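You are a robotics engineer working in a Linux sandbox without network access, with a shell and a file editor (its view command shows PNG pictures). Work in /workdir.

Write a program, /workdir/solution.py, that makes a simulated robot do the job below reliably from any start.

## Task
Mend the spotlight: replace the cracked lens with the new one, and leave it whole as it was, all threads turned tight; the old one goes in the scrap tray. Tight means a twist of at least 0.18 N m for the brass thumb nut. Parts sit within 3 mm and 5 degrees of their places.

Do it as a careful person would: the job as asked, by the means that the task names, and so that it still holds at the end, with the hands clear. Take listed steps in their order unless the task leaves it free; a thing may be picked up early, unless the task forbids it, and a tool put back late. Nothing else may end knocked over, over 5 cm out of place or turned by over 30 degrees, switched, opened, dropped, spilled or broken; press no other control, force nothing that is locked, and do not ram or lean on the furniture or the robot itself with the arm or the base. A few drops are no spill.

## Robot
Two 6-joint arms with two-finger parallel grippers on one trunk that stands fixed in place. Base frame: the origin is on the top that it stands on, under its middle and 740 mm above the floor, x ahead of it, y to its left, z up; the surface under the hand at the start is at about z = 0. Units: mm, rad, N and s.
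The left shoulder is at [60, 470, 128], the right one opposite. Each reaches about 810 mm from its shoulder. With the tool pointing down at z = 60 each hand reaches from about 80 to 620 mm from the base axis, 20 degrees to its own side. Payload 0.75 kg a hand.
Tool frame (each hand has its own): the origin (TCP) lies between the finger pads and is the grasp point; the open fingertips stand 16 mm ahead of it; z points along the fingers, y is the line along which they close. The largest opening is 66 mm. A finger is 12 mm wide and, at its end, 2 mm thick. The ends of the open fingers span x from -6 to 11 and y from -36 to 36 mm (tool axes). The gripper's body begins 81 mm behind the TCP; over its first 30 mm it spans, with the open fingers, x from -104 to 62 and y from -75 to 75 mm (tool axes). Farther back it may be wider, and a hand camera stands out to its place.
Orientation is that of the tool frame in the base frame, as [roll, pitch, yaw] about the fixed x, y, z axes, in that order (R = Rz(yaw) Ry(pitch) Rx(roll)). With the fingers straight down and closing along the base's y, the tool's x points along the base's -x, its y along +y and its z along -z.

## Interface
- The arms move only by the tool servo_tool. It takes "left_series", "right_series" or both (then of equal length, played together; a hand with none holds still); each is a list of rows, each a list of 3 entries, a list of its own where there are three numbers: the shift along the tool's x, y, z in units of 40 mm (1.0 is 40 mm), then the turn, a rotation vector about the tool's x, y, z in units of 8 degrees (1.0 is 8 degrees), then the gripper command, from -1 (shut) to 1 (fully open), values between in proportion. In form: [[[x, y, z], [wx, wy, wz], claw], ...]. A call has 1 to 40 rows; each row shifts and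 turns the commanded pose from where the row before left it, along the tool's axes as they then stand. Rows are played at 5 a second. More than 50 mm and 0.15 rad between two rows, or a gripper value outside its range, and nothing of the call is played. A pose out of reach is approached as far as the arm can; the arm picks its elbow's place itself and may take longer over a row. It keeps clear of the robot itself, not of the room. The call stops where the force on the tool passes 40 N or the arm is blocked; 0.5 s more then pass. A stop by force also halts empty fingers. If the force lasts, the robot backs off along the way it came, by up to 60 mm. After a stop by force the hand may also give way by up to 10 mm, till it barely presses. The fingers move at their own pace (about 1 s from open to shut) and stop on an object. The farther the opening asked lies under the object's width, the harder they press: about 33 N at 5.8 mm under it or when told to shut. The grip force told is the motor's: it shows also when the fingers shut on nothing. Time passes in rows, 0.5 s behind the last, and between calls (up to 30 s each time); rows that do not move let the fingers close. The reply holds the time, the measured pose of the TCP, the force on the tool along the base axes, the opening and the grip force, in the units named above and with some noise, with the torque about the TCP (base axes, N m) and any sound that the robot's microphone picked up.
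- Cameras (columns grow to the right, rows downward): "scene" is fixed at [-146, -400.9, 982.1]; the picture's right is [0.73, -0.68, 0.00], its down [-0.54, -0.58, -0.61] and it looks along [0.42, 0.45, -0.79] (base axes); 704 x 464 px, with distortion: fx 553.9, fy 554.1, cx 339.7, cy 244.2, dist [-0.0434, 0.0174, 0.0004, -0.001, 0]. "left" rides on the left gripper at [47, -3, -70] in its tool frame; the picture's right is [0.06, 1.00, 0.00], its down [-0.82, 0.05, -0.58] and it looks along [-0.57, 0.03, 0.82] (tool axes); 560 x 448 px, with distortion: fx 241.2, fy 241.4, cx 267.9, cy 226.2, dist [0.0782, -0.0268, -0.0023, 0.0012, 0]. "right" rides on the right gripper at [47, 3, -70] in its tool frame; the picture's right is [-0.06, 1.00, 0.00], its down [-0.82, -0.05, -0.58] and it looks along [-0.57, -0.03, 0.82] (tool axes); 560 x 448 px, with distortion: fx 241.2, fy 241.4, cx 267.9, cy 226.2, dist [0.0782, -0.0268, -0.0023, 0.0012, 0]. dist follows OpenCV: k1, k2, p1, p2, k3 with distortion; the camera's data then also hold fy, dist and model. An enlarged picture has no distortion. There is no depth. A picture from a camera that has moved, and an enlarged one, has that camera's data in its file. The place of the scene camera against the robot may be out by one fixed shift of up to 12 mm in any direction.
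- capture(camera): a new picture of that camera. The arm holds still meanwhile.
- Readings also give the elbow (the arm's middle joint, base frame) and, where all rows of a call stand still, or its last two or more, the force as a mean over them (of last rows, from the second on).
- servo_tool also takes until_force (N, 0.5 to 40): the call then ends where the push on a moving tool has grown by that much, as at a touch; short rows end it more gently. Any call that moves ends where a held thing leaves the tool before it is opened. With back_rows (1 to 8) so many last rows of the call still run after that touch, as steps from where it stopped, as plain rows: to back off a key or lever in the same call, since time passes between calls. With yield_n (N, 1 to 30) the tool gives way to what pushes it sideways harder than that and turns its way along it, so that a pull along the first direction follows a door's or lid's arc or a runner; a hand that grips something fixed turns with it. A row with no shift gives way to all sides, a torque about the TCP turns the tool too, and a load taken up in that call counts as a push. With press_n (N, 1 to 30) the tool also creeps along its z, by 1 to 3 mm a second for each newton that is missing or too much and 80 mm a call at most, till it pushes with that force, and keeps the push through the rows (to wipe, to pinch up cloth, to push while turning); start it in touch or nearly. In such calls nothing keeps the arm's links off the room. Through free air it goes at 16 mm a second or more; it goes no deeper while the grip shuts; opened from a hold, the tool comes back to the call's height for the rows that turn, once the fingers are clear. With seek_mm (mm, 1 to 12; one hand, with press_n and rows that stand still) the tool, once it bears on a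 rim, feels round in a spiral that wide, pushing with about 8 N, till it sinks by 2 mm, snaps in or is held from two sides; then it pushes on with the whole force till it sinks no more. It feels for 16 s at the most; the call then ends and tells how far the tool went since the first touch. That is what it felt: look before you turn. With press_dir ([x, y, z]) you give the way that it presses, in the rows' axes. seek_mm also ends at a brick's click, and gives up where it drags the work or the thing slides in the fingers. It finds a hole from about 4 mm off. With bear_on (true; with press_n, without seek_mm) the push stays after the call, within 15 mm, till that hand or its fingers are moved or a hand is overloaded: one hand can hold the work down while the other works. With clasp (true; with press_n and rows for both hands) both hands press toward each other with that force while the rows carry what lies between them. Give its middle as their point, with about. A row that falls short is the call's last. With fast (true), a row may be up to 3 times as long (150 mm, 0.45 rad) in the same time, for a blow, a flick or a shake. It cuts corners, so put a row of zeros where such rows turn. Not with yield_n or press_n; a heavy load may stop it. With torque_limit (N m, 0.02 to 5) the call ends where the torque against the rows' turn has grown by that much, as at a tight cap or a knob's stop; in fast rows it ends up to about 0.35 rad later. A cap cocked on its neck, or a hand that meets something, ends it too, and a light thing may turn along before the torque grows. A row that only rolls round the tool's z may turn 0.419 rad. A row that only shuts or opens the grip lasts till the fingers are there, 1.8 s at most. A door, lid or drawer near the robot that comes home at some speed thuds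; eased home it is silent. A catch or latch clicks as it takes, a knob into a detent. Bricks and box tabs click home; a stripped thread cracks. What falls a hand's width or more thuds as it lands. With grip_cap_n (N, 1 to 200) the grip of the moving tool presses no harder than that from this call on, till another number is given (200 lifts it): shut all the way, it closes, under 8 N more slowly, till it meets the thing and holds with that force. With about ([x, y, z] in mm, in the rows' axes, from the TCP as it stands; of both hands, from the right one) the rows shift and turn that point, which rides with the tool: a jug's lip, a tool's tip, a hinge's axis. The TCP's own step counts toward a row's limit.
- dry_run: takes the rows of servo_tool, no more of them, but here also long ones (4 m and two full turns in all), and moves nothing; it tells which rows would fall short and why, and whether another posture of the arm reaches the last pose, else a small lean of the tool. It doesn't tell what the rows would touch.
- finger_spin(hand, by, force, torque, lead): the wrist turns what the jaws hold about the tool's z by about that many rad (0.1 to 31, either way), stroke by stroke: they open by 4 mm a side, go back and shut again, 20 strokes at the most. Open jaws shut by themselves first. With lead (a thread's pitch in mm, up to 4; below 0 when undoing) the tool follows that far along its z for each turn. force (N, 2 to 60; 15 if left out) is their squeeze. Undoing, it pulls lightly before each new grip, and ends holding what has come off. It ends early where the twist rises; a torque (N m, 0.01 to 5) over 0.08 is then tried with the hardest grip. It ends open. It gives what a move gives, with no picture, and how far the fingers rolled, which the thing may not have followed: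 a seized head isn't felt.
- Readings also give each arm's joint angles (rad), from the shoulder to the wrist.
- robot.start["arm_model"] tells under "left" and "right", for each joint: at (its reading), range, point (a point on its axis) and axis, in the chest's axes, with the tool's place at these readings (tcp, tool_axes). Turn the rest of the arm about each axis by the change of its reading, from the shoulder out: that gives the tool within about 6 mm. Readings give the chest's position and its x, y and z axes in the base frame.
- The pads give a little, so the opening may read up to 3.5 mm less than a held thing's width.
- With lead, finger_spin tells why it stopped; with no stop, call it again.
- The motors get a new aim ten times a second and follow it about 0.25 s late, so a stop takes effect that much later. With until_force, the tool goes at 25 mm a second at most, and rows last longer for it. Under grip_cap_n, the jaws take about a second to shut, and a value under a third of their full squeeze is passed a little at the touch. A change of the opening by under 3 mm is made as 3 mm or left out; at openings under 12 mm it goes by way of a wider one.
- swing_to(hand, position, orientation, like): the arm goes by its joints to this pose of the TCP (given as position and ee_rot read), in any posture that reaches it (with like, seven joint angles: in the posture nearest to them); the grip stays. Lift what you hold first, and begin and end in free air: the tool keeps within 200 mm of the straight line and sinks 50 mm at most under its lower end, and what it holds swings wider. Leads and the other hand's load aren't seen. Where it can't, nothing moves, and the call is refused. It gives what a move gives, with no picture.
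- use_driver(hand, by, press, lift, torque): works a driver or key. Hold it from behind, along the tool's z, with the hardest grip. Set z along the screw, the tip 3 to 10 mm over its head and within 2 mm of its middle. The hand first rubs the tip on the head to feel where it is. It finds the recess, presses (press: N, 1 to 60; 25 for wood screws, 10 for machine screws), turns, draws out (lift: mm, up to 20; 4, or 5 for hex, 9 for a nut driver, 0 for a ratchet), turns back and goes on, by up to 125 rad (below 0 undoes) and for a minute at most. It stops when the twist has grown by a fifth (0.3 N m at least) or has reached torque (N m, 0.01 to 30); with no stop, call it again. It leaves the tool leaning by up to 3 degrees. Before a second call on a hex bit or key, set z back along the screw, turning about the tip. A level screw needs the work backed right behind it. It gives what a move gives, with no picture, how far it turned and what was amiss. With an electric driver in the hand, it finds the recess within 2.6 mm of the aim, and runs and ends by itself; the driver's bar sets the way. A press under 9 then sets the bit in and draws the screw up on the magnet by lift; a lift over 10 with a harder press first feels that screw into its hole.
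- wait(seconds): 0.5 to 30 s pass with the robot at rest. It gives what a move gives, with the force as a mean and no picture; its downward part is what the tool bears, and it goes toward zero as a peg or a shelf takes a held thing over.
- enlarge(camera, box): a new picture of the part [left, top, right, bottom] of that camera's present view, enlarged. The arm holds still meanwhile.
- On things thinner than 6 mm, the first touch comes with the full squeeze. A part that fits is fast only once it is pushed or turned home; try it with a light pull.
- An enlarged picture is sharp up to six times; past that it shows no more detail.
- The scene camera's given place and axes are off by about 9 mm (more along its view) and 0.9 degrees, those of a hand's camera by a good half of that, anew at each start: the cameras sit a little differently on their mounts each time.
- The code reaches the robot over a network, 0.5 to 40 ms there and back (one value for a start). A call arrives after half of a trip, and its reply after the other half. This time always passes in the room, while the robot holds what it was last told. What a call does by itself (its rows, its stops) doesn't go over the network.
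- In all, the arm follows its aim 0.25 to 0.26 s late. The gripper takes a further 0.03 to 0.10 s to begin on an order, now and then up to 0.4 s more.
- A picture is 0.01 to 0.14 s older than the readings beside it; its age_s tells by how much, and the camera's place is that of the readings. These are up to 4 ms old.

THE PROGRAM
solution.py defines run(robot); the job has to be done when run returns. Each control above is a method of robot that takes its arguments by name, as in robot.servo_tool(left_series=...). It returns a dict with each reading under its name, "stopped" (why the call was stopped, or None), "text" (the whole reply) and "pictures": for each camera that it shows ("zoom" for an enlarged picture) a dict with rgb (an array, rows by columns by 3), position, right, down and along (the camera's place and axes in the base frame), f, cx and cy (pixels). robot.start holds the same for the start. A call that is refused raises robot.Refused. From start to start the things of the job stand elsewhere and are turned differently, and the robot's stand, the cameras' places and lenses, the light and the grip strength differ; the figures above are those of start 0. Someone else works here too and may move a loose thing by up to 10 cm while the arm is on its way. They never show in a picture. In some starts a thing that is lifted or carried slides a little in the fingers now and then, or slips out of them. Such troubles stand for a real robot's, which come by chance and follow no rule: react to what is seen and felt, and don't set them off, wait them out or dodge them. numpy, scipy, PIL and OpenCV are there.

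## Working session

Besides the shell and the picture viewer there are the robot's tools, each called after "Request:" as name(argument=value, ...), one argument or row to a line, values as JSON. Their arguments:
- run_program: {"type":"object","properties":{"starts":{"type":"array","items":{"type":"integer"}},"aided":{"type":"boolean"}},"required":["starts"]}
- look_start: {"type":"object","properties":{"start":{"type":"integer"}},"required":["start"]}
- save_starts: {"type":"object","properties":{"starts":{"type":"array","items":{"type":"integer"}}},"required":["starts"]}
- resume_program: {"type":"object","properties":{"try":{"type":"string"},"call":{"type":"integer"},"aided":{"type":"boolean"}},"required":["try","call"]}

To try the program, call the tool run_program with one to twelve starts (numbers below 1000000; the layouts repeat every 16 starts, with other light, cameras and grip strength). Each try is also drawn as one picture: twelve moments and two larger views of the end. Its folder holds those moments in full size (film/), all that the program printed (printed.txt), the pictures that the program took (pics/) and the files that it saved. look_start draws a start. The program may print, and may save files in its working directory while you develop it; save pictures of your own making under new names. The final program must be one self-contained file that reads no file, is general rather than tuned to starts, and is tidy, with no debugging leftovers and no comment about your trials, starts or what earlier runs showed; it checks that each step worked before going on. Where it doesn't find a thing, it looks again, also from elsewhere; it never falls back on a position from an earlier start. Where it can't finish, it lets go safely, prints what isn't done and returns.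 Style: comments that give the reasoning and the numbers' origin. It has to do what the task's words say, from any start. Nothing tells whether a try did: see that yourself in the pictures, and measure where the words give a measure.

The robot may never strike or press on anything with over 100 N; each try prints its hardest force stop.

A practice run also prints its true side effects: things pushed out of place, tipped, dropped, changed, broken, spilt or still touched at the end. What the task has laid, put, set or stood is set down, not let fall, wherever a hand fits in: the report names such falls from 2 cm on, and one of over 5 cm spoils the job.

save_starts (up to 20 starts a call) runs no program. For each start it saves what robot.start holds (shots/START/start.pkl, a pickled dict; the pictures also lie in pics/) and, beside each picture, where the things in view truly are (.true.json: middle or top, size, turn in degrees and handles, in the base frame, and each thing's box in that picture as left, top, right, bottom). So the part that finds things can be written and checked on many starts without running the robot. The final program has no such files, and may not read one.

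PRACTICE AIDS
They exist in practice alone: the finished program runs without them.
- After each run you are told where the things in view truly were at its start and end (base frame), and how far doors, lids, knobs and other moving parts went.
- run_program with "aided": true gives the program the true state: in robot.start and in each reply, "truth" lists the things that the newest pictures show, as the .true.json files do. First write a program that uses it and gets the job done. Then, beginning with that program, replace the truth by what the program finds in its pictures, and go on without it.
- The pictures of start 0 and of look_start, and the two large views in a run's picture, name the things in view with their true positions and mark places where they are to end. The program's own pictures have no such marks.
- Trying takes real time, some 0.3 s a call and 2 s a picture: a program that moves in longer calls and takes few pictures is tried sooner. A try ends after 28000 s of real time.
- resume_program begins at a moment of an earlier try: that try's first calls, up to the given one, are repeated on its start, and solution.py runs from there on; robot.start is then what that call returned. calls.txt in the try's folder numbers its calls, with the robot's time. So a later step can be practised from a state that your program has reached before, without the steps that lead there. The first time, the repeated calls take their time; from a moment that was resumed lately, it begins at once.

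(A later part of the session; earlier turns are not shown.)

Request:
run_program(
  starts=[96,102,103,104,105,106,107,108,109,110,111,112],
  aided=true,
)

```text
start 96: the program ran to its end; ended at 1072 s after 653 calls; force stops 0; side effects: none; picture: runs/040_start96/film.png
truly, at the start (base frame, mm): new lens middle [325.0, 163.0, 9.0], turned 29.0 degrees; lens retainer middle [240.0, -80.0, 137.0], turned -90.0 degrees; light shade middle [240.0, -80.0, 174.0], turned -90.0 degrees; brass thumb nut middle [240.0, -20.0, 160.0], turned -90.0 degrees; brass thumb nut middle [240.0, -140.0, 160.0], turned -90.0 degrees; cracked lens middle [240.0, -80.0, 134.0], turned -90.0 degrees; scrap tray top [318.0, -257.0, 4.0], turned -119.0 degrees; scrap tray middle [318.0, -257.0, 15.0], turned -119.0 degrees; leaflet middle [523.0, 193.0, 133.0], turned -87.0 degrees
truly, at the end (base frame, mm): new lens middle [240.0, -81.0, 134.0], turned 127.0 degrees; lens retainer middle [240.0, -81.0, 137.0], turned -90.0 degrees; light shade middle [239.0, -80.0, 174.0], turned -90.0 degrees; brass thumb nut middle [240.0, -20.0, 161.0], turned -156.0 degrees; brass thumb nut middle [240.0, -140.0, 161.0], turned 134.0 degrees; cracked lens middle [319.0, -257.0, 13.0], turned -91.0 degrees; scrap tray top [318.0, -257.0, 4.0], turned -119.0 degrees; scrap tray middle [318.0, -257.0, 15.0], turned -119.0 degrees; leaflet middle [523.0, 193.0, 133.0], turned -87.0 degrees
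Trying again: the left nut has left the fingers.
Trying again: the shade has left the fingers.
Trying again: the new lens is not where it was.
The spotlight is mended.

start 102: the program ran to its end; ended at 6087 s after 1375 calls; force stops 1, the hardest at 60 N; side effects: none; picture: runs/040_start102/film.png
truly, at the start (base frame, mm): new lens middle [175.0, -58.0, 9.0], turned 95.0 degrees; lens retainer middle [290.0, -80.0, 137.0], turned -90.0 degrees; light shade middle [290.0, -80.0, 174.0], turned -90.0 degrees; brass thumb nut middle [290.0, -20.0, 160.0], turned -90.0 degrees; brass thumb nut middle [290.0, -140.0, 160.0], turned -90.0 degrees; cracked lens middle [290.0, -80.0, 134.0], turned -90.0 degrees; scrap tray top [377.0, -350.0, 4.0], turned -95.0 degrees; scrap tray middle [377.0, -350.0, 15.0], turned -95.0 degrees; stopwatch middle [160.0, 340.0, 9.0], turned -78.0 degrees
truly, at the end (base frame, mm): new lens middle [175.0, -58.0, 9.0], turned 95.0 degrees; lens retainer middle [288.0, -147.0, 123.0], turned -72.0 degrees; light shade middle [92.0, -194.0, 26.0], turned -14.0 degrees; brass thumb nut middle [185.0, -330.0, 9.0], turned -124.0 degrees; brass thumb nut middle [198.0, -272.0, 9.0], turned 164.0 degrees; cracked lens middle [290.0, -80.0, 134.0], turned -90.0 degrees; scrap tray top [377.0, -350.0, 4.0], turned -95.0 degrees; scrap tray middle [377.0, -350.0, 15.0], turned -95.0 degrees; stopwatch middle [160.0, 340.0, 9.0], turned -78.0 degrees
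Trying again: the left nut has left the fingers.
Trying again: the retainer has left the fingers.
Looking from where the hand is: the right arm can't get there.
Looking from where the hand is: the right arm can't get there.
Looking from where the hand is: a move was stopped: stopped in row 4 (right hand): the force on the tool passed its limit at 60 N (the readings are from after the stop) (hand on the robot's body); the commanded pose is now the measured one.
Looking from where the hand is: the right arm can't get there.
Looking from where the hand is: the right arm can't get there.
Looking from where the hand is: the right arm can't get there.
Looking from where the hand is: the right arm can't get there.
Looking from where the hand is: the right arm can't get there.
Trying again: neither hand can get at the retainer.
Trying again: the retainer is not where it was.
Trying again: the fingers missed the retainer.
Trying again: the retainer is not where it was.
Trying again: something keeps the fingers off the retainer.
Trying again: the fingers missed the retainer.
Trying again: the retainer is not where it was.
Trying again: the retainer is not where it was.
Trying again: the retainer is not where it was.
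Stopped: the retainer is not where it was. Not done: take the retainer off; put the cracked lens in the scrap tray; put the new lens in its place; put the retainer in its place; put the shade in its place; put the right nut on and tighten it; put the left nut on and tighten it

start 103: the program ran to its end; ended at 2076 s after 1076 calls; force stops 0; side effects: none; picture: runs/040_start103/film.png
truly, at the start (base frame, mm): new lens middle [168.0, -59.0, 9.0], turned 176.0 degrees; lens retainer middle [290.0, -80.0, 137.0], turned -90.0 degrees; light shade middle [290.0, -80.0, 174.0], turned -90.0 degrees; brass thumb nut middle [290.0, -20.0, 160.0], turned -90.0 degrees; brass thumb nut middle [290.0, -140.0, 160.0], turned -90.0 degrees; cracked lens middle [290.0, -80.0, 134.0], turned -90.0 degrees; scrap tray top [303.0, -338.0, 4.0], turned -119.0 degrees; scrap tray middle [303.0, -338.0, 15.0], turned -119.0 degrees; stopwatch middle [160.0, 340.0, 9.0], turned -78.0 degrees; leaflet middle [482.0, 243.0, 133.0], turned -94.0 degrees
truly, at the end (base frame, mm): new lens middle [168.0, -59.0, 9.0], turned 176.0 degrees; lens retainer middle [101.0, -184.0, 12.0], turned -105.0 degrees; light shade middle [411.0, -191.0, 26.0], turned -163.0 degrees; brass thumb nut middle [178.0, -245.0, 9.0], turned -159.0 degrees; brass thumb nut middle [218.0, -294.0, 9.0], turned 109.0 degrees; cracked lens middle [290.0, -80.0, 134.0], turned -93.0 degrees; scrap tray top [305.0, -340.0, 4.0], turned -121.0 degrees; scrap tray middle [305.0, -340.0, 15.0], turned -121.0 degrees; stopwatch middle [160.0, 340.0, 9.0], turned -78.0 degrees; leaflet middle [482.0, 243.0, 133.0], turned -94.0 degrees
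Trying again: the right nut has left the fingers.
Trying again: the right nut has left the fingers.
Trying again: the shade has left the fingers.
Trying again: the cracked lens has left the fingers.
Looking from where the hand is: the right arm can't get there.
Looking from where the hand is: the right arm can't get there.
Looking from where the hand is: the right arm can't get there.
Looking from where the hand is: the right arm can't get there.
Looking from where the hand is: the right arm can't get there.
Looking from where the hand is: the right arm can't get there.
Looking from where the hand is: the right arm can't get there.
Looking from where the hand is: the right hand has no free way.
Looking from where the hand is: the right hand has no free way.
Looking from where the hand is: the right hand has no free way.
Looking from where the hand is: the right arm can't get there.
Looking from where the hand is: the right arm can't get there.
Looking from where the hand is: the right arm can't get there.
Looking from where the hand is: the right arm can't get there.
Looking from where the hand is: the right arm can't get there.
Looking from where the hand is: the right arm can't get there.
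Looking from where the hand is: the right arm can't get there.
Looking from where the hand is: the right arm can't get there.
Looking from where the hand is: the right arm can't get there.
Looking from where the hand is: the right arm can't get there.
Looking from where the hand is: the right arm can't get there.
Looking from where the hand is: the right arm can't get there.
Looking from where the hand is: the right arm can't get there.
Looking from where the hand is: the right arm can't get there.
Looking from where the hand is: the right arm can't get there.
Looking from where the hand is: the right arm can't get there.
Stopped: the cracked lens is nowhere to be seen. Not done: put the cracked lens in the scrap tray; put the new lens in its place; put the retainer in its place; put the shade in its place; put the right nut on and tighten it; put the left nut on and tighten it

start 104: the program ran to its end; ended at 931 s after 575 calls; force stops 0; side effects: none; picture: runs/040_start104/film.png
truly, at the start (base frame, mm): new lens middle [286.0, 87.0, 9.0], turned -161.0 degrees; lens retainer middle [290.0, -80.0, 137.0], turned -90.0 degrees; light shade middle [290.0, -80.0, 174.0], turned -90.0 degrees; brass thumb nut middle [290.0, -20.0, 160.0], turned -90.0 degrees; brass thumb nut middle [290.0, -140.0, 160.0], turned -90.0 degrees; cracked lens middle [290.0, -80.0, 134.0], turned -90.0 degrees; scrap tray top [387.0, -330.0, 4.0], turned -74.0 degrees; scrap tray middle [387.0, -330.0, 15.0], turned -74.0 degrees; leaflet middle [564.0, 208.0, 133.0], turned -96.0 degrees
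truly, at the end (base frame, mm): new lens middle [290.0, -80.0, 134.0], turned 125.0 degrees; lens retainer middle [289.0, -81.0, 137.0], turned -90.0 degrees; light shade middle [290.0, -79.0, 174.0], turned -90.0 degrees; brass thumb nut middle [290.0, -20.0, 161.0], turned 117.0 degrees; brass thumb nut middle [290.0, -140.0, 161.0], turned 11.0 degrees; cracked lens middle [385.0, -334.0, 13.0], turned -105.0 degrees; scrap tray top [387.0, -330.0, 4.0], turned -74.0 degrees; scrap tray middle [387.0, -330.0, 15.0], turned -74.0 degrees; leaflet middle [564.0, 208.0, 133.0], turned -96.0 degrees
Trying again: the right nut has left the fingers.
Trying again: the left nut has left the fingers.
Trying again: the retainer has left the fingers.
Trying again: the shade is not where it was.
Trying again: the shade has left the fingers.
The spotlight is mended.

start 105: the program ran to its end; ended at 881 s after 564 calls; force stops 0; side effects: none; picture: runs/040_start105/film.png
truly, at the start (base frame, mm): new lens middle [398.0, -106.0, 9.0], turned 155.0 degrees; lens retainer middle [290.0, -80.0, 137.0], turned -90.0 degrees; light shade middle [290.0, -80.0, 174.0], turned -90.0 degrees; brass thumb nut middle [290.0, -20.0, 160.0], turned -90.0 degrees; brass thumb nut middle [290.0, -140.0, 160.0], turned -90.0 degrees; cracked lens middle [290.0, -80.0, 134.0], turned -90.0 degrees; scrap tray top [489.0, -314.0, 4.0], turned -87.0 degrees; stopwatch middle [160.0, 340.0, 9.0], turned -78.0 degrees; scrap tray middle [489.0, -314.0, 15.0], turned -87.0 degrees; leaflet middle [520.0, 222.0, 133.0], turned -74.0 degrees
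truly, at the end (base frame, mm): new lens middle [290.0, -80.0, 134.0], turned 124.0 degrees; lens retainer middle [290.0, -79.0, 137.0], turned -90.0 degrees; light shade middle [289.0, -79.0, 174.0], turned -90.0 degrees; brass thumb nut middle [290.0, -20.0, 161.0], turned 122.0 degrees; brass thumb nut middle [290.0, -140.0, 161.0], turned 122.0 degrees; cracked lens middle [487.0, -313.0, 13.0], turned 75.0 degrees; scrap tray top [489.0, -314.0, 4.0], turned -87.0 degrees; stopwatch middle [160.0, 340.0, 9.0], turned -78.0 degrees; scrap tray middle [489.0, -314.0, 15.0], turned -87.0 degrees; leaflet middle [520.0, 222.0, 133.0], turned -74.0 degrees
Trying again: the retainer has left the fingers.
Trying again: the right nut has left the fingers.
The spotlight is mended.

start 106: the program ran to its end; ended at 907 s after 570 calls; force stops 0; side effects: none; picture: runs/040_start106/film.png
truly, at the start (base frame, mm): new lens middle [432.0, 71.0, 9.0], turned -49.0 degrees; lens retainer middle [290.0, -80.0, 137.0], turned -90.0 degrees; light shade middle [290.0, -80.0, 174.0], turned -90.0 degrees; brass thumb nut middle [290.0, -20.0, 160.0], turned -90.0 degrees; brass thumb nut middle [290.0, -140.0, 160.0], turned -90.0 degrees; cracked lens middle [290.0, -80.0, 134.0], turned -90.0 degrees; scrap tray top [461.0, -278.0, 4.0], turned -67.0 degrees; scrap tray middle [461.0, -278.0, 15.0], turned -67.0 degrees
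truly, at the end (base frame, mm): new lens middle [290.0, -81.0, 134.0], turned -19.0 degrees; lens retainer middle [289.0, -81.0, 137.0], turned -90.0 degrees; light shade middle [291.0, -80.0, 174.0], turned -90.0 degrees; brass thumb nut middle [290.0, -20.0, 161.0], turned 121.0 degrees; brass thumb nut middle [290.0, -140.0, 161.0], turned 118.0 degrees; cracked lens middle [462.0, -281.0, 13.0], turned -45.0 degrees; scrap tray top [461.0, -278.0, 4.0], turned -67.0 degrees; scrap tray middle [461.0, -278.0, 15.0], turned -67.0 degrees
Trying again: the shade has left the fingers.
The spotlight is mended.

start 107: the program ran to its end; ended at 1044 s after 682 calls; force stops 0; side effects: none; picture: runs/040_start107/film.png
truly, at the start (base frame, mm): new lens middle [288.0, 76.0, 9.0], turned 167.0 degrees; lens retainer middle [290.0, -80.0, 137.0], turned -90.0 degrees; light shade middle [290.0, -80.0, 174.0], turned -90.0 degrees; brass thumb nut middle [290.0, -20.0, 160.0], turned -90.0 degrees; brass thumb nut middle [290.0, -140.0, 160.0], turned -90.0 degrees; cracked lens middle [290.0, -80.0, 134.0], turned -90.0 degrees; scrap tray top [320.0, -293.0, 4.0], turned -98.0 degrees; scrap tray middle [320.0, -293.0, 15.0], turned -98.0 degrees; stopwatch middle [160.0, 340.0, 9.0], turned -78.0 degrees; leaflet middle [542.0, 238.0, 133.0], turned -85.0 degrees
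truly, at the end (base frame, mm): new lens middle [290.0, -81.0, 134.0], turned -28.0 degrees; lens retainer middle [290.0, -81.0, 137.0], turned -90.0 degrees; light shade middle [290.0, -80.0, 174.0], turned -90.0 degrees; brass thumb nut middle [290.0, -20.0, 161.0], turned 135.0 degrees; brass thumb nut middle [290.0, -140.0, 161.0], turned 120.0 degrees; cracked lens middle [319.0, -294.0, 13.0], turned -61.0 degrees; scrap tray top [320.0, -293.0, 4.0], turned -98.0 degrees; scrap tray middle [320.0, -293.0, 15.0], turned -98.0 degrees; stopwatch middle [160.0, 340.0, 9.0], turned -78.0 degrees; leaflet middle [542.0, 238.0, 133.0], turned -85.0 degrees
Trying again: the left nut has left the fingers.
Trying again: the left nut has left the fingers.
Trying again: the retainer has left the fingers.
The spotlight is mended.

start 108: the program ran to its end; ended at 887 s after 553 calls; force stops 0; side effects: none; picture: runs/040_start108/film.png
truly, at the start (base frame, mm): new lens middle [342.0, 68.0, 9.0], turned -11.0 degrees; lens retainer middle [290.0, -80.0, 137.0], turned -90.0 degrees; light shade middle [290.0, -80.0, 174.0], turned -90.0 degrees; brass thumb nut middle [290.0, -20.0, 160.0], turned -90.0 degrees; brass thumb nut middle [290.0, -140.0, 160.0], turned -90.0 degrees; cracked lens middle [290.0, -80.0, 134.0], turned -90.0 degrees; scrap tray top [411.0, -340.0, 4.0], turned -72.0 degrees; scrap tray middle [411.0, -340.0, 15.0], turned -72.0 degrees; stopwatch middle [160.0, 340.0, 9.0], turned -78.0 degrees
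truly, at the end (base frame, mm): new lens middle [290.0, -80.0, 134.0], turned 149.0 degrees; lens retainer middle [291.0, -80.0, 137.0], turned -90.0 degrees; light shade middle [289.0, -79.0, 174.0], turned -90.0 degrees; brass thumb nut middle [290.0, -20.0, 161.0], turned 165.0 degrees; brass thumb nut middle [290.0, -140.0, 161.0], turned 72.0 degrees; cracked lens middle [413.0, -340.0, 13.0], turned -91.0 degrees; scrap tray top [411.0, -340.0, 4.0], turned -72.0 degrees; scrap tray middle [411.0, -340.0, 15.0], turned -72.0 degrees; stopwatch middle [160.0, 340.0, 9.0], turned -78.0 degrees
The spotlight is mended.

start 109: the program ran to its end; ended at 1406 s after 693 calls; force stops 1, the hardest at 40 N; side effects: none; picture: runs/040_start109/film.png
truly, at the start (base frame, mm): new lens middle [238.0, 46.0, 9.0], turned -156.0 degrees; lens retainer middle [290.0, -80.0, 137.0], turned -90.0 degrees; light shade middle [290.0, -80.0, 174.0], turned -90.0 degrees; brass thumb nut middle [290.0, -20.0, 160.0], turned -90.0 degrees; brass thumb nut middle [290.0, -140.0, 160.0], turned -90.0 degrees; cracked lens middle [290.0, -80.0, 134.0], turned -90.0 degrees; scrap tray top [355.0, -311.0, 4.0], turned -123.0 degrees; leaflet middle [508.0, 306.0, 133.0], turned -89.0 degrees; scrap tray middle [355.0, -311.0, 15.0], turned -123.0 degrees; stopwatch middle [160.0, 340.0, 9.0], turned -78.0 degrees
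truly, at the end (base frame, mm): new lens middle [238.0, 60.0, 9.0], turned -156.0 degrees; lens retainer middle [290.0, -80.0, 137.0], turned -90.0 degrees; light shade middle [125.0, -99.0, 39.0], turned -13.0 degrees; brass thumb nut middle [292.0, -88.0, 152.0], turned -55.0 degrees; brass thumb nut middle [195.0, -270.0, 9.0], turned -83.0 degrees; cracked lens middle [290.0, -80.0, 134.0], turned -90.0 degrees; scrap tray top [355.0, -311.0, 4.0], turned -123.0 degrees; leaflet middle [508.0, 306.0, 133.0], turned -89.0 degrees; scrap tray middle [355.0, -311.0, 15.0], turned -123.0 degrees; stopwatch middle [160.0, 340.0, 9.0], turned -78.0 degrees
Trying again: the right nut has left the fingers.
Trying again: the left nut has left the fingers.
Trying again: something keeps the fingers off the left nut.
Trying again: the right arm can't get there.
Trying again: something keeps the fingers off the left nut.
Looking from where the hand is: a move was stopped: stopped in row 6 (right hand): the force on the tool passed its limit at 40 N (the readings are from after the stop); the commanded pose is now the measured one.
Trying again: neither hand can get at the left nut.
Trying again: neither hand can get at the left nut.
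Trying again: neither hand can get at the left nut.
Trying again: neither hand can get at the left nut.
Trying again: neither hand can get at the left nut.
Trying again: neither hand can get at the left nut.
Stopped: neither hand can get at the left nut. Not done: take the left nut off; take the shade off; take the retainer off; put the cracked lens in the scrap tray; put the new lens in its place; put the retainer in its place; put the shade in its place; put the right nut on and tighten it; put the left nut on and tighten it

start 110: the program ran to its end; ended at 1035 s after 675 calls; force stops 0; side effects: none; picture: runs/040_start110/film.png
truly, at the start (base frame, mm): new lens middle [191.0, -4.0, 9.0], turned 142.0 degrees; lens retainer middle [290.0, -80.0, 137.0], turned -90.0 degrees; light shade middle [290.0, -80.0, 174.0], turned -90.0 degrees; brass thumb nut middle [290.0, -20.0, 160.0], turned -90.0 degrees; brass thumb nut middle [290.0, -140.0, 160.0], turned -90.0 degrees; cracked lens middle [290.0, -80.0, 134.0], turned -90.0 degrees; scrap tray top [462.0, -259.0, 4.0], turned -108.0 degrees; stopwatch middle [160.0, 340.0, 9.0], turned -78.0 degrees; scrap tray middle [462.0, -259.0, 15.0], turned -108.0 degrees
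truly, at the end (base frame, mm): new lens middle [290.0, -80.0, 134.0], turned 53.0 degrees; lens retainer middle [289.0, -81.0, 137.0], turned -90.0 degrees; light shade middle [289.0, -79.0, 174.0], turned -90.0 degrees; brass thumb nut middle [290.0, -20.0, 161.0], turned 105.0 degrees; brass thumb nut middle [290.0, -140.0, 161.0], turned 121.0 degrees; cracked lens middle [462.0, -260.0, 13.0], turned -76.0 degrees; scrap tray top [462.0, -259.0, 4.0], turned -108.0 degrees; scrap tray middle [462.0, -259.0, 15.0], turned -108.0 degrees; stopwatch middle [160.0, 340.0, 9.0], turned -78.0 degrees
Trying again: the new lens has left the fingers.
Trying again: the new lens has left the fingers.
Trying again: the new lens has left the fingers.
Trying again: the retainer has left the fingers.
The spotlight is mended.

start 111: the program ran to its end; ended at 1183 s after 708 calls; force stops 0; side effects: none; picture: runs/040_start111/film.png
truly, at the start (base frame, mm): new lens middle [374.0, 43.0, 9.0], turned -86.0 degrees; lens retainer middle [290.0, -80.0, 137.0], turned -90.0 degrees; light shade middle [290.0, -80.0, 174.0], turned -90.0 degrees; brass thumb nut middle [290.0, -20.0, 160.0], turned -90.0 degrees; brass thumb nut middle [290.0, -140.0, 160.0], turned -90.0 degrees; cracked lens middle [290.0, -80.0, 134.0], turned -90.0 degrees; scrap tray top [250.0, -302.0, 4.0], turned -123.0 degrees; scrap tray middle [250.0, -302.0, 15.0], turned -123.0 degrees; stopwatch middle [160.0, 340.0, 9.0], turned -78.0 degrees; leaflet middle [547.0, 313.0, 133.0], turned -91.0 degrees
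truly, at the end (base frame, mm): new lens middle [291.0, -80.0, 134.0], turned -61.0 degrees; lens retainer middle [290.0, -81.0, 137.0], turned -89.0 degrees; light shade middle [289.0, -81.0, 174.0], turned -90.0 degrees; brass thumb nut middle [290.0, -20.0, 161.0], turned 122.0 degrees; brass thumb nut middle [290.0, -140.0, 161.0], turned 122.0 degrees; cracked lens middle [251.0, -304.0, 13.0], turned -81.0 degrees; scrap tray top [250.0, -303.0, 4.0], turned -123.0 degrees; scrap tray middle [250.0, -303.0, 15.0], turned -123.0 degrees; stopwatch middle [160.0, 340.0, 9.0], turned -78.0 degrees; leaflet middle [547.0, 313.0, 133.0], turned -91.0 degrees
Trying again: the cracked lens has left the fingers.
Trying again: the new lens has left the fingers.
Trying again: the new lens has left the fingers.
The spotlight is mended.

start 112: the program ran to its end; ended at 1447 s after 881 calls; force stops 0; side effects: scrap tray tipped; picture: runs/040_start112/film.png
truly, at the start (base frame, mm): new lens middle [325.0, 163.0, 9.0], turned 29.0 degrees; lens retainer middle [240.0, -80.0, 137.0], turned -90.0 degrees; light shade middle [240.0, -80.0, 174.0], turned -90.0 degrees; brass thumb nut middle [240.0, -20.0, 160.0], turned -90.0 degrees; brass thumb nut middle [240.0, -140.0, 160.0], turned -90.0 degrees; cracked lens middle [240.0, -80.0, 134.0], turned -90.0 degrees; scrap tray top [318.0, -257.0, 4.0], turned -119.0 degrees; scrap tray middle [318.0, -257.0, 15.0], turned -119.0 degrees; stopwatch middle [110.0, 340.0, 9.0], turned -78.0 degrees; leaflet middle [523.0, 193.0, 133.0], turned -87.0 degrees
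truly, at the end (base frame, mm): new lens middle [240.0, -81.0, 134.0], turned 105.0 degrees; lens retainer middle [240.0, -81.0, 137.0], turned -90.0 degrees; light shade middle [241.0, -79.0, 174.0], turned -90.0 degrees; brass thumb nut middle [240.0, -20.0, 161.0], turned -105.0 degrees; brass thumb nut middle [240.0, -140.0, 161.0], turned 1.0 degrees; cracked lens middle [120.0, -178.0, 9.0], turned -15.0 degrees; scrap tray top [191.0, -155.0, 58.0], turned 123.0 degrees; scrap tray middle [182.0, -161.0, 62.0], turned 123.0 degrees; stopwatch middle [110.0, 340.0, 9.0], turned -78.0 degrees; leaflet middle [523.0, 193.0, 133.0], turned -87.0 degrees
Trying again: the right nut has left the fingers.
Trying again: the left nut has left the fingers.
Trying again: the cracked lens has left the fingers.
Trying again: the cracked lens has left the fingers.
Trying again: the right nut binds before it is down.
The spotlight is mended.
```

```bash
cd /workdir/dev; ./ld 040_start102 170 | head -40; ./ld 040_start103 170 | head -40
```

```text
== 040_start102
137 DROP left nut from [  1.43  60.51 201.09] -> [([-7.0, 66.0, 166.0], -28.0, 0), ([-99.0, -186.0, 9.0], 164.0, 0)]
138 MISHAP the left nut has left the fingers
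149  id left nut n50 0.7/62 off[5.1, 0.6, 0.0, 0.0] 2nd 0.4@50 at [299, -25, 166] tilt 1 k13
241 DROP retainer from [ -3.92 -14.87 191.27] -> [([-8.0, -60.0, 123.0], -72.0, 39)]
242 MISHAP the retainer has left the fingers
250  id retainer n98 0.21/79 off[-3.3, 8.2, 0.1, 0.1] 2nd 0.12@22 at [286, -90, 168] tilt 32 k22
253  id retainer n322 0.29/98 off[-0.4, 6.0, 0.1, 0.0] 2nd 0.15@22 at [283, -86, 169] tilt 30 k24
260  id retainer n108 0.06/144 off[-2.7, 2.6, 0.1, 0.4] 2nd 0.05@90 at [289, -163, 71] tilt 93 k26
260  id retainer n2376 0.26/123 off[19.1, 8.0, 0.0, 0.3] 2nd 0.25@36 at [311, -150, 50] tilt 15 k27
270  id retainer n108 0.09/48 off[-0.8, 2.5, 0.1, 0.5] 2nd 0.02@90 at [283, -168, 73] tilt 88 k28
270  id retainer n2376 0.33/59 off[-2.0, 2.2, 0.0, 0.2] 2nd 0.28@108 at [312, -146, 79] tilt 108 k29
288  id retainer n108 0.03/106 off[0.5, 0.4, 0.2, 0.1] 2nd 0.02@90 at [286, -193, 74] tilt 90 k30
288  id retainer n2376 0.29/149 off[-10.2, 6.1, 0.0, 0.1] 2nd 0.25@90 at [280, -142, 31] tilt 20 k31
294  id retainer n108 -0.01/73 off[-2.2, 2.3, 0.3, 0.3] 2nd -0.03@90 at [292, -173, 72] tilt 88 k32
294  id retainer n2376 0.4/58 off[-5.2, 7.1, 0.0, 0.1] 2nd 0.4@108 at [258, -185, 33] tilt 119 k33
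312  id retainer n108 0.08/44 off[0.3, 0.8, 0.1, 0.8] 2nd 0.01@90 at [310, -169, 74] tilt 89 k34
312  id retainer n2376 0.29/142 off[-3.2, 10.5, 0.0, 0.3] 2nd 0.29@126 at [282, -150, 84] tilt 135 k35
322  id retainer n108 -0.05/173 off[-1.9, 2.3, 0.4, 0.1] 2nd -0.05@90 at [288, -172, 28] tilt 93 k36
322  id retainer n2376 0.37/117 off[-2.7, 10.9, 0.1, 0.2] 2nd 0.37@108 at [244, -165, 27] tilt 26 k37
400  id retainer n108 0.14/219 off[-0.6, 0.4, 0.1, 0.3] 2nd 0.13@90 at [45, 2, 73] tilt 90 k38
400  id retainer n2376 0.19/53 off[3.0, 4.6, 0.0, 0.5] 2nd 0.15@90 at [39, -4, 83] tilt 113 k39
410  id retainer n108 0.05/252 off[1.9, 3.7, 0.0, 1.0] 2nd 0.03@90 at [623, 32, 32] tilt 93 k40
410  id retainer n2376 0.14/182 off[2.9, 1.7, 0.0, 1.0] 2nd 0.13@36 at [645, 40, 34] tilt 37 k41
420  id retainer n108 0.16/170 off[-2.0, 5.0, 0.2, 0.4] 2nd 0.16@180 at [673, -311, 9] tilt 177 k42
420  id retainer n2376 0.44/156 off[5.6, 4.9, 0.0, 0.2] 2nd 0.4@36 at [607, -355, 49] tilt 148 k43
433 # servo_tool {} time: 1031.8 | right hand out of reach, approached as far as the arm can: row 8 (row 8: the arm would meet the robot's body; short by 5.0 mm and 0.087
437 # servo_tool {} time: 1037.7 | right hand out of reach, approached as far as the arm can: row 11 (row 11: the arm would meet the robot's body; short by 3.0 mm and 0.1
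441 # servo_tool {} time: 1042.1 | stops so far: 1, the hardest at 60 N | stopped in row 4 (right hand): the force on the tool passed its limit at 60 N (the readings are 
445 # servo_tool {} time: 1045.9 | right hand out of reach, approached as far as the arm can: row 1 (row 1: the arm would meet the robot's body; short by 3.0 mm and 0.052
454  id retainer n108 0.16/202 off[-1.9, 0.9, 0.1, 0.4] 2nd 0.16@90 at [39, -10, 72] tilt 91 k44
454  id retainer n2376 0.17/199 off[-2.8, 1.5, 0.1, 0.4] 2nd 0.16@90 at [40, -10, 75] tilt 91 k45
455 # servo_tool {} time: 1087.4 | right hand out of reach, approached as far as the arm can: row 10 (row 10: the arm would meet the robot's body; short by 7.0 mm and 0.0
459 # servo_tool {} time: 1091.6 | right hand out of reach, approached as far as the arm can: row 3 (row 3: the arm would meet the robot's body; short by 4.0 mm and 0.07 
463 # servo_tool {} time: 1097.5 | right hand out of reach, approached as far as the arm can: row 11 (row 11: the arm would meet the robot's body; short by 3.0 mm and 0.1
468  id retainer n108 0.18/159 off[-0.5, 2.2, 0.0, 0.5] 2nd 0.17@90 at [39, -10, 74] tilt 92 k46
468  id retainer n2376 0.17/168 off[-4.5, 2.5, 0.1, 0.4] 2nd 0.17@90 at [44, -9, 74] tilt 88 k47
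469 # servo_tool {} time: 1131.6 | right hand out of reach, approached as far as the arm can: row 1 (row 1: the arm would meet the robot's body; short by 10.0 mm and 0.0 
503  id retainer n108 0.03/155 off[1.2, 2.7, 0.4, 0.3] 2nd 0.03@0 at [334, -189, 14] tilt 2 k48
503  id retainer n2376 0.38/85 off[-2.4, 3.1, 0.3, 0.2] 2nd 0.37@36 at [304, -154, 50] tilt 111 k49
== 040_start103
84 DROP right nut from [ -31.21 -105.12  181.26] -> [([2.0, 59.0, 160.0], -90.0, 0), ([-46.0, -220.0, 12.0], 61.0, 90)]
85 MISHAP the right nut has left the fingers
101  id right nut n50 -0.24/55 off[0.6, 0.3, 1.0, 0.0] 2nd -0.26@90 at [269, -143, 166] tilt 90 k11
101  id right nut n396 0.0/53 off[4.7, 2.5, 1.0, 0.1] 2nd -0.07@72 at [265, -157, 176] tilt 110 k12
160  id right nut n50 0.78/64 off[1.4, 0.4, 0.0, 0.0] 2nd 0.55@90 at [240, -299, 14] tilt 90 k13
160 move right nut right cost 8.3 room 5 open 46 tilt 90 lean [-0.18 -0.34]
176 DROP right nut from [ -59.69 -220.64   18.69] -> [([2.0, 59.0, 160.0], -90.0, 0), ([-68.0, -218.0, 9.0], 106.0, 0)]
177 MISHAP the right nut has left the fingers
189  id right nut n50 0.73/60 off[-3.9, 1.7, 0.1, 0.0] 2nd 0.41@180 at [218, -293, 5] tilt 2 k17
254 DROP shade from [ 26.61 -40.95 189.83] -> [([123.0, -112.0, 26.0], -163.0, 0)]
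255 MISHAP the shade has left the fingers
263  id shade n98 -0.07/177 off[5.3, 4.2, 0.3, 0.2] 2nd -0.09@12 at [280, -42, 188] tilt 21 k23
266  id shade n322 0.11/175 off[1.1, 2.8, 0.2, 0.1] 2nd 0.05@22 at [298, -97, 190] tilt 34 k25
273  id shade n108 0.79/301 off[-0.8, 0.4, 0.1, 0.0] 2nd 0.79@0 at [410, -190, 26] tilt 0 k27
315 DROP cracked lens from [ -1.96  -3.74 131.84] -> [([1.0, -4.0, 137.0], -92.0, 8)]
316 MISHAP the cracked lens has left the fingers
324  id cracked lens n28 0.45/83 off[-1.2, 3.0, 0.0, 0.0] 2nd 0.45@0 at [284, -71, 156] tilt 93 k34
327  id cracked lens n28 0.49/69 off[-7.0, 5.5, 0.0, 0.0] 2nd 0.46@90 at [288, -80, 145] tilt 96 k36
394  id cracked lens n25 -0.22/154 off[-2.0, 7.2, 0.0, 1.0] 2nd -0.23@90 at [-20, 42, 10] tilt 7 k38
394  id cracked lens n396 0.08/107 off[9.2, 2.7, 0.0, 0.8] 2nd -0.16@180 at [10, 30, 40] tilt 87 k39
395 # servo_tool {} time: 700.4 | right hand out of reach, approached as far as the arm can: row 17 (row 17: the arm would meet the robot's body; short by 2.0 mm and 0.07
400  id cracked lens n25 -0.13/115 off[0.6, 5.7, 0.0, 1.0] 2nd -0.14@90 at [-8, 15, 27] tilt 84 k40
400  id cracked lens n396 0.03/118 off[10.5, 7.9, 0.0, 0.9] 2nd 0.03@90 at [-1, 29, 41] tilt 82 k41
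406  id cracked lens n25 -0.17/137 off[-2.5, 1.1, 0.0, 1.0] 2nd -0.18@90 at [1, 8, 24] tilt 91 k42
406  id cracked lens n396 -0.08/139 off[-1.5, 1.5, 0.0, 1.0] 2nd -0.09@108 at [5, -18, 28] tilt 125 k43
407 # servo_tool {} time: 734.2 | right hand out of reach, approached as far as the arm can: row 7 (row 7: the arm would meet the robot's body; short by 4.0 mm and 0.087 
412  id cracked lens n25 -0.14/140 off[-2.3, 0.3, 0.0, 1.0] 2nd -0.17@0 at [6, 14, 24] tilt 90 k44
412  id cracked lens n396 -0.04/111 off[-16.6, 1.8, 0.0, 1.0] 2nd -0.1@72 at [10, 14, 14] tilt 106 k45
413 # servo_tool {} time: 747.9 | right hand out of reach, approached as far as the arm can: row 1 (row 1: the arm would meet the robot's body; short by 9.0 mm and 0.07 r
418  id cracked lens n25 -0.19/147 off[-1.6, 1.2, 0.0, 1.0] 2nd -0.19@90 at [-10, 14, 25] tilt 89 k46
418  id cracked lens n396 -0.13/141 off[-2.3, 2.6, 0.0, 1.0] 2nd -0.13@90 at [10, 13, 29] tilt 90 k47
419 # servo_tool {} time: 759.8 | right hand out of reach, approached as far as the arm can: row 1 (row 1: the arm would meet the robot's body; short by 7.0 mm and 0.087 
424  id cracked lens n25 -0.17/148 off[4.3, 1.1, 0.0, 1.0] 2nd -0.17@90 at [6, -16, 28] tilt 90 k48
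424  id cracked lens n396 -0.1/142 off[-0.4, 4.7, 0.0, 1.0] 2nd -0.11@90 at [11, 2, 30] tilt 121 k49
463 # servo_tool {} time: 861.5 | right hand out of reach, approached as far as the arm can: row 27 (row 27: the arm would meet the robot's body; short by 20.0 mm and 0.0
467 # servo_tool {} time: 865.2 | right hand out of reach, approached as far as the arm can: row 1 (row 1: the arm would meet the robot's body; short by 15.0 mm and 0.122
476  id cracked lens n25 -0.0/119 off[-1.4, 2.4, 0.0, 1.0] 2nd -0.18@90 at [-28, -12, 25] tilt 92 k50
476  id cracked lens n396 -0.09/149 off[1.5, 0.5, 0.0, 1.0] 2nd -0.14@126 at [15, 10, 32] tilt 89 k51
595 # servo_tool {} time: 1131.8 | right hand out of reach, approached as far as the arm can: row 30 (row 30: joint 1 at its end (1 is at the shoulder); short by 8.0 mm aTraceback (most recent call last):
  File "<string>", line 7, in <module>
    if last:print(last,'k'+l.split('pic ')[1].split()[0]);last=''
            ~~~~~^^^^^^^^^^^^^^^^^^^^^^^^^^^^^^^^^^^^^^^^
BrokenPipeError: [Errno 32] Broken pipe
```

```bash
cd /workdir/dev; ./ld 040_start109 190 | head -30; ./ld 040_start112 170 | head -40
```

```text
== 040_start109
83 DROP right nut from [ -1.4  -62.23 167.25] -> [([10.0, 58.0, 160.0], -90.0, 0), ([-66.0, -372.0, 12.0], 72.0, 90)]
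84 MISHAP the right nut has left the fingers
236  id right nut n50 -0.27/44 off[0.5, 1.2, 1.0, 0.0] 2nd -0.31@50 at [266, -328, 12] tilt 50 k11
236  id right nut n396 0.06/45 off[7.3, 7.8, 1.0, 0.0] 2nd -0.04@54 at [271, -326, 27] tilt 119 k12
293  id right nut n50 -0.2/56 off[-1.3, 0.3, 1.0, 0.0] 2nd -0.2@90 at [24, 24, 12] tilt 90 k13
293  id right nut n396 -0.11/54 off[-1.7, 1.5, 1.0, 0.0] 2nd -0.11@72 at [20, 25, 19] tilt 71 k14
299  id right nut n50 -0.19/48 off[-1.0, 1.3, 1.0, 0.0] 2nd -0.21@90 at [24, 24, 12] tilt 91 k15
299  id right nut n396 -0.09/58 off[4.2, 1.2, 1.0, 0.0] 2nd -0.12@108 at [21, 24, 21] tilt 71 k16
305  id right nut n50 -0.23/68 off[0.2, 0.2, 1.0, 0.0] 2nd -0.28@90 at [17, 11, 12] tilt 50 k17
305  id right nut n396 -0.09/54 off[-3.2, 3.6, 1.0, 0.0] 2nd -0.14@54 at [6, 13, 13] tilt 58 k18
324  id right nut n50 -0.17/46 off[-1.1, 1.5, 1.0, 0.0] 2nd -0.24@50 at [26, 20, 12] tilt 92 k19
324  id right nut n396 -0.16/49 off[9.1, 0.3, 1.0, 0.0] 2nd -0.17@108 at [25, 23, 26] tilt 90 k20
334  id right nut n50 -0.26/70 off[-0.2, 2.8, 1.0, 0.0] 2nd -0.28@50 at [18, 11, 11] tilt 47 k21
334  id right nut n396 -0.21/63 off[1.0, 6.6, 1.0, 0.0] 2nd -0.24@54 at [18, 6, 20] tilt 115 k22
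340  id right nut n50 0.78/76 off[0.2, 0.3, 0.0, 0.0] 2nd 0.3@50 at [208, -446, 13] tilt 90 k23
340 move right nut right cost 5.6 room 21 open 46 tilt 90 lean [ 6.08 19.35]
366 move right nut right cost 2.0 room 32 open 46 tilt 90 lean [-10.47 -38.61]
435 DROP left nut from [-18.28  19.97 244.05] -> [([8.0, -6.0, 152.0], -52.0, 0), ([-85.0, -191.0, 9.0], -83.0, 0)]
436 MISHAP the left nut has left the fingers
447  id left nut n50 0.19/60 off[-5.3, 4.2, 0.0, 0.9] 2nd 0.17@50 at [277, -84, 156] tilt 4 k32
447  id left nut n396 0.32/62 off[-0.4, 7.6, 0.0, 0.6] 2nd 0.29@18 at [275, -87, 166] tilt 14 k33
453  id left nut n50 0.5/55 off[-7.8, 1.8, 0.1, 0.4] 2nd 0.24@90 at [278, -84, 153] tilt 2 k34
453  id left nut n396 0.57/58 off[-12.7, 1.1, 0.0, 0.4] 2nd 0.51@0 at [278, -84, 152] tilt 1 k35
459  id left nut n50 0.38/58 off[-5.4, 3.0, 0.0, 0.8] 2nd 0.28@50 at [279, -83, 155] tilt 3 k36
459  id left nut n396 0.42/60 off[-12.2, 1.6, 0.0, 0.7] 2nd 0.42@0 at [278, -83, 153] tilt 2 k37
459 move left nut right cost 9.8 room 0 open 34 tilt 1 lean [0.11 1.05]
471 MISHAP something keeps the fingers off the left nut
473 # servo_tool {} time: 936.4 | right hand out of reach, approached as far as the arm can: row 1 (row 1: the arm can't take that pose from this posture; short by 0.0 mm and 0.052 rad)
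473 MISHAP the right arm can't get there
== 040_start112
43 move new lens left cost 2.2 room 32 open 66.0 tilt 0 lean [ -0. -10.]
85 move new lens left cost 2.2 room 32 open 66.0 tilt 0 lean [ -0. -10.]
154 DROP right nut from [ -38.4  -103.46  178.13] -> [([4.0, 58.0, 160.0], -90.0, 0), ([12.0, -171.0, 9.0], -92.0, 0)]
155 MISHAP the right nut has left the fingers
173  id right nut n50 -0.24/62 off[0.1, 0.2, 1.0, 0.0] 2nd -0.25@90 at [273, -129, 165] tilt 90 k21
173  id right nut n396 -0.11/51 off[4.3, 4.3, 1.0, 0.0] 2nd -0.11@108 at [265, -113, 178] tilt 112 k22
208  id right nut n50 0.51/38 off[-2.1, 5.8, 0.0, 0.1] 2nd 0.46@180 at [247, -247, 11] tilt 6 k23
208  id right nut n396 0.67/50 off[-1.8, 1.3, 0.1, 0.0] 2nd 0.67@0 at [245, -248, 15] tilt 1 k24
214  id right nut n50 0.66/47 off[-2.4, 0.7, 0.0, 0.2] 2nd 0.37@180 at [246, -249, 6] tilt 1 k25
214  id right nut n396 0.71/47 off[-7.0, 1.6, 0.0, 0.2] 2nd 0.71@0 at [246, -249, 6] tilt 2 k26
255 DROP left nut from [ -1.74  56.89 210.22] -> [([-65.0, 123.0, 9.0], 155.0, 180), ([12.0, -170.0, 9.0], -92.0, 0)]
256 MISHAP the left nut has left the fingers
277  id left nut n50 -0.12/53 off[-0.3, 1.4, 0.7, 0.0] 2nd -0.13@90 at [243, -16, 165] tilt 91 k29
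277  id left nut n396 0.02/52 off[0.5, 0.2, 0.7, 0.0] 2nd -0.03@108 at [247, -9, 170] tilt 72 k30
299  id left nut n50 -0.32/59 off[-1.1, 1.9, 1.0, 0.0] 2nd -0.32@50 at [253, -163, 165] tilt 48 k31
299  id left nut n396 -0.06/42 off[5.7, 5.3, 1.0, 0.0] 2nd -0.13@126 at [256, -115, 176] tilt 103 k32
309  id left nut n50 0.64/84 off[-0.6, 1.1, 0.1, 0.0] 2nd 0.56@0 at [168, 46, 8] tilt 179 k33
309  id left nut n396 0.68/85 off[-3.1, 1.1, 0.1, 0.0] 2nd 0.66@180 at [167, 45, 10] tilt 179 k34
315  id left nut n50 0.61/86 off[-2.2, 0.3, 0.0, 0.0] 2nd 0.53@0 at [169, 45, 6] tilt 180 k35
315  id left nut n396 0.66/85 off[-5.7, 0.7, 0.0, 0.0] 2nd 0.66@180 at [168, 45, 8] tilt 179 k36
321  id left nut n50 0.67/84 off[0.0, 1.2, 0.0, 0.0] 2nd 0.63@0 at [167, 45, 9] tilt 179 k37
321  id left nut n396 0.71/84 off[-3.5, 1.4, 0.0, 0.0] 2nd 0.7@180 at [168, 45, 9] tilt 179 k38
321 move left nut right cost 11.5 room 19 open 46 tilt 179 lean [-4.32 -9.89]
347 move left nut right cost 7.4 room 26 open 46 tilt 180 lean [-10.5 -38.6]
374 move left nut right cost 2.0 room 32 open 46 tilt 90 lean [-28.29 -28.28]
474 DROP cracked lens from [  83.59 -179.5    20.11] -> [([85.0, -182.0, 13.0], -90.0, 0)]
475 MISHAP the cracked lens has left the fingers
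489  id cracked lens n25 0.86/149 off[-0.1, 0.2, 0.1, 0.0] 2nd 0.16@90 at [318, -259, 13] tilt 0 k58
506 DROP cracked lens from [  74.46 -185.17   41.99] -> [([79.0, -189.0, 13.0], -74.0, 0)]
507 MISHAP the cracked lens has left the fingers
521  id cracked lens n25 0.82/151 off[-0.4, 0.2, 0.1, 0.0] 2nd 0.16@90 at [313, -265, 13] tilt 0 k62
706 MISHAP the right nut binds before it is down
```

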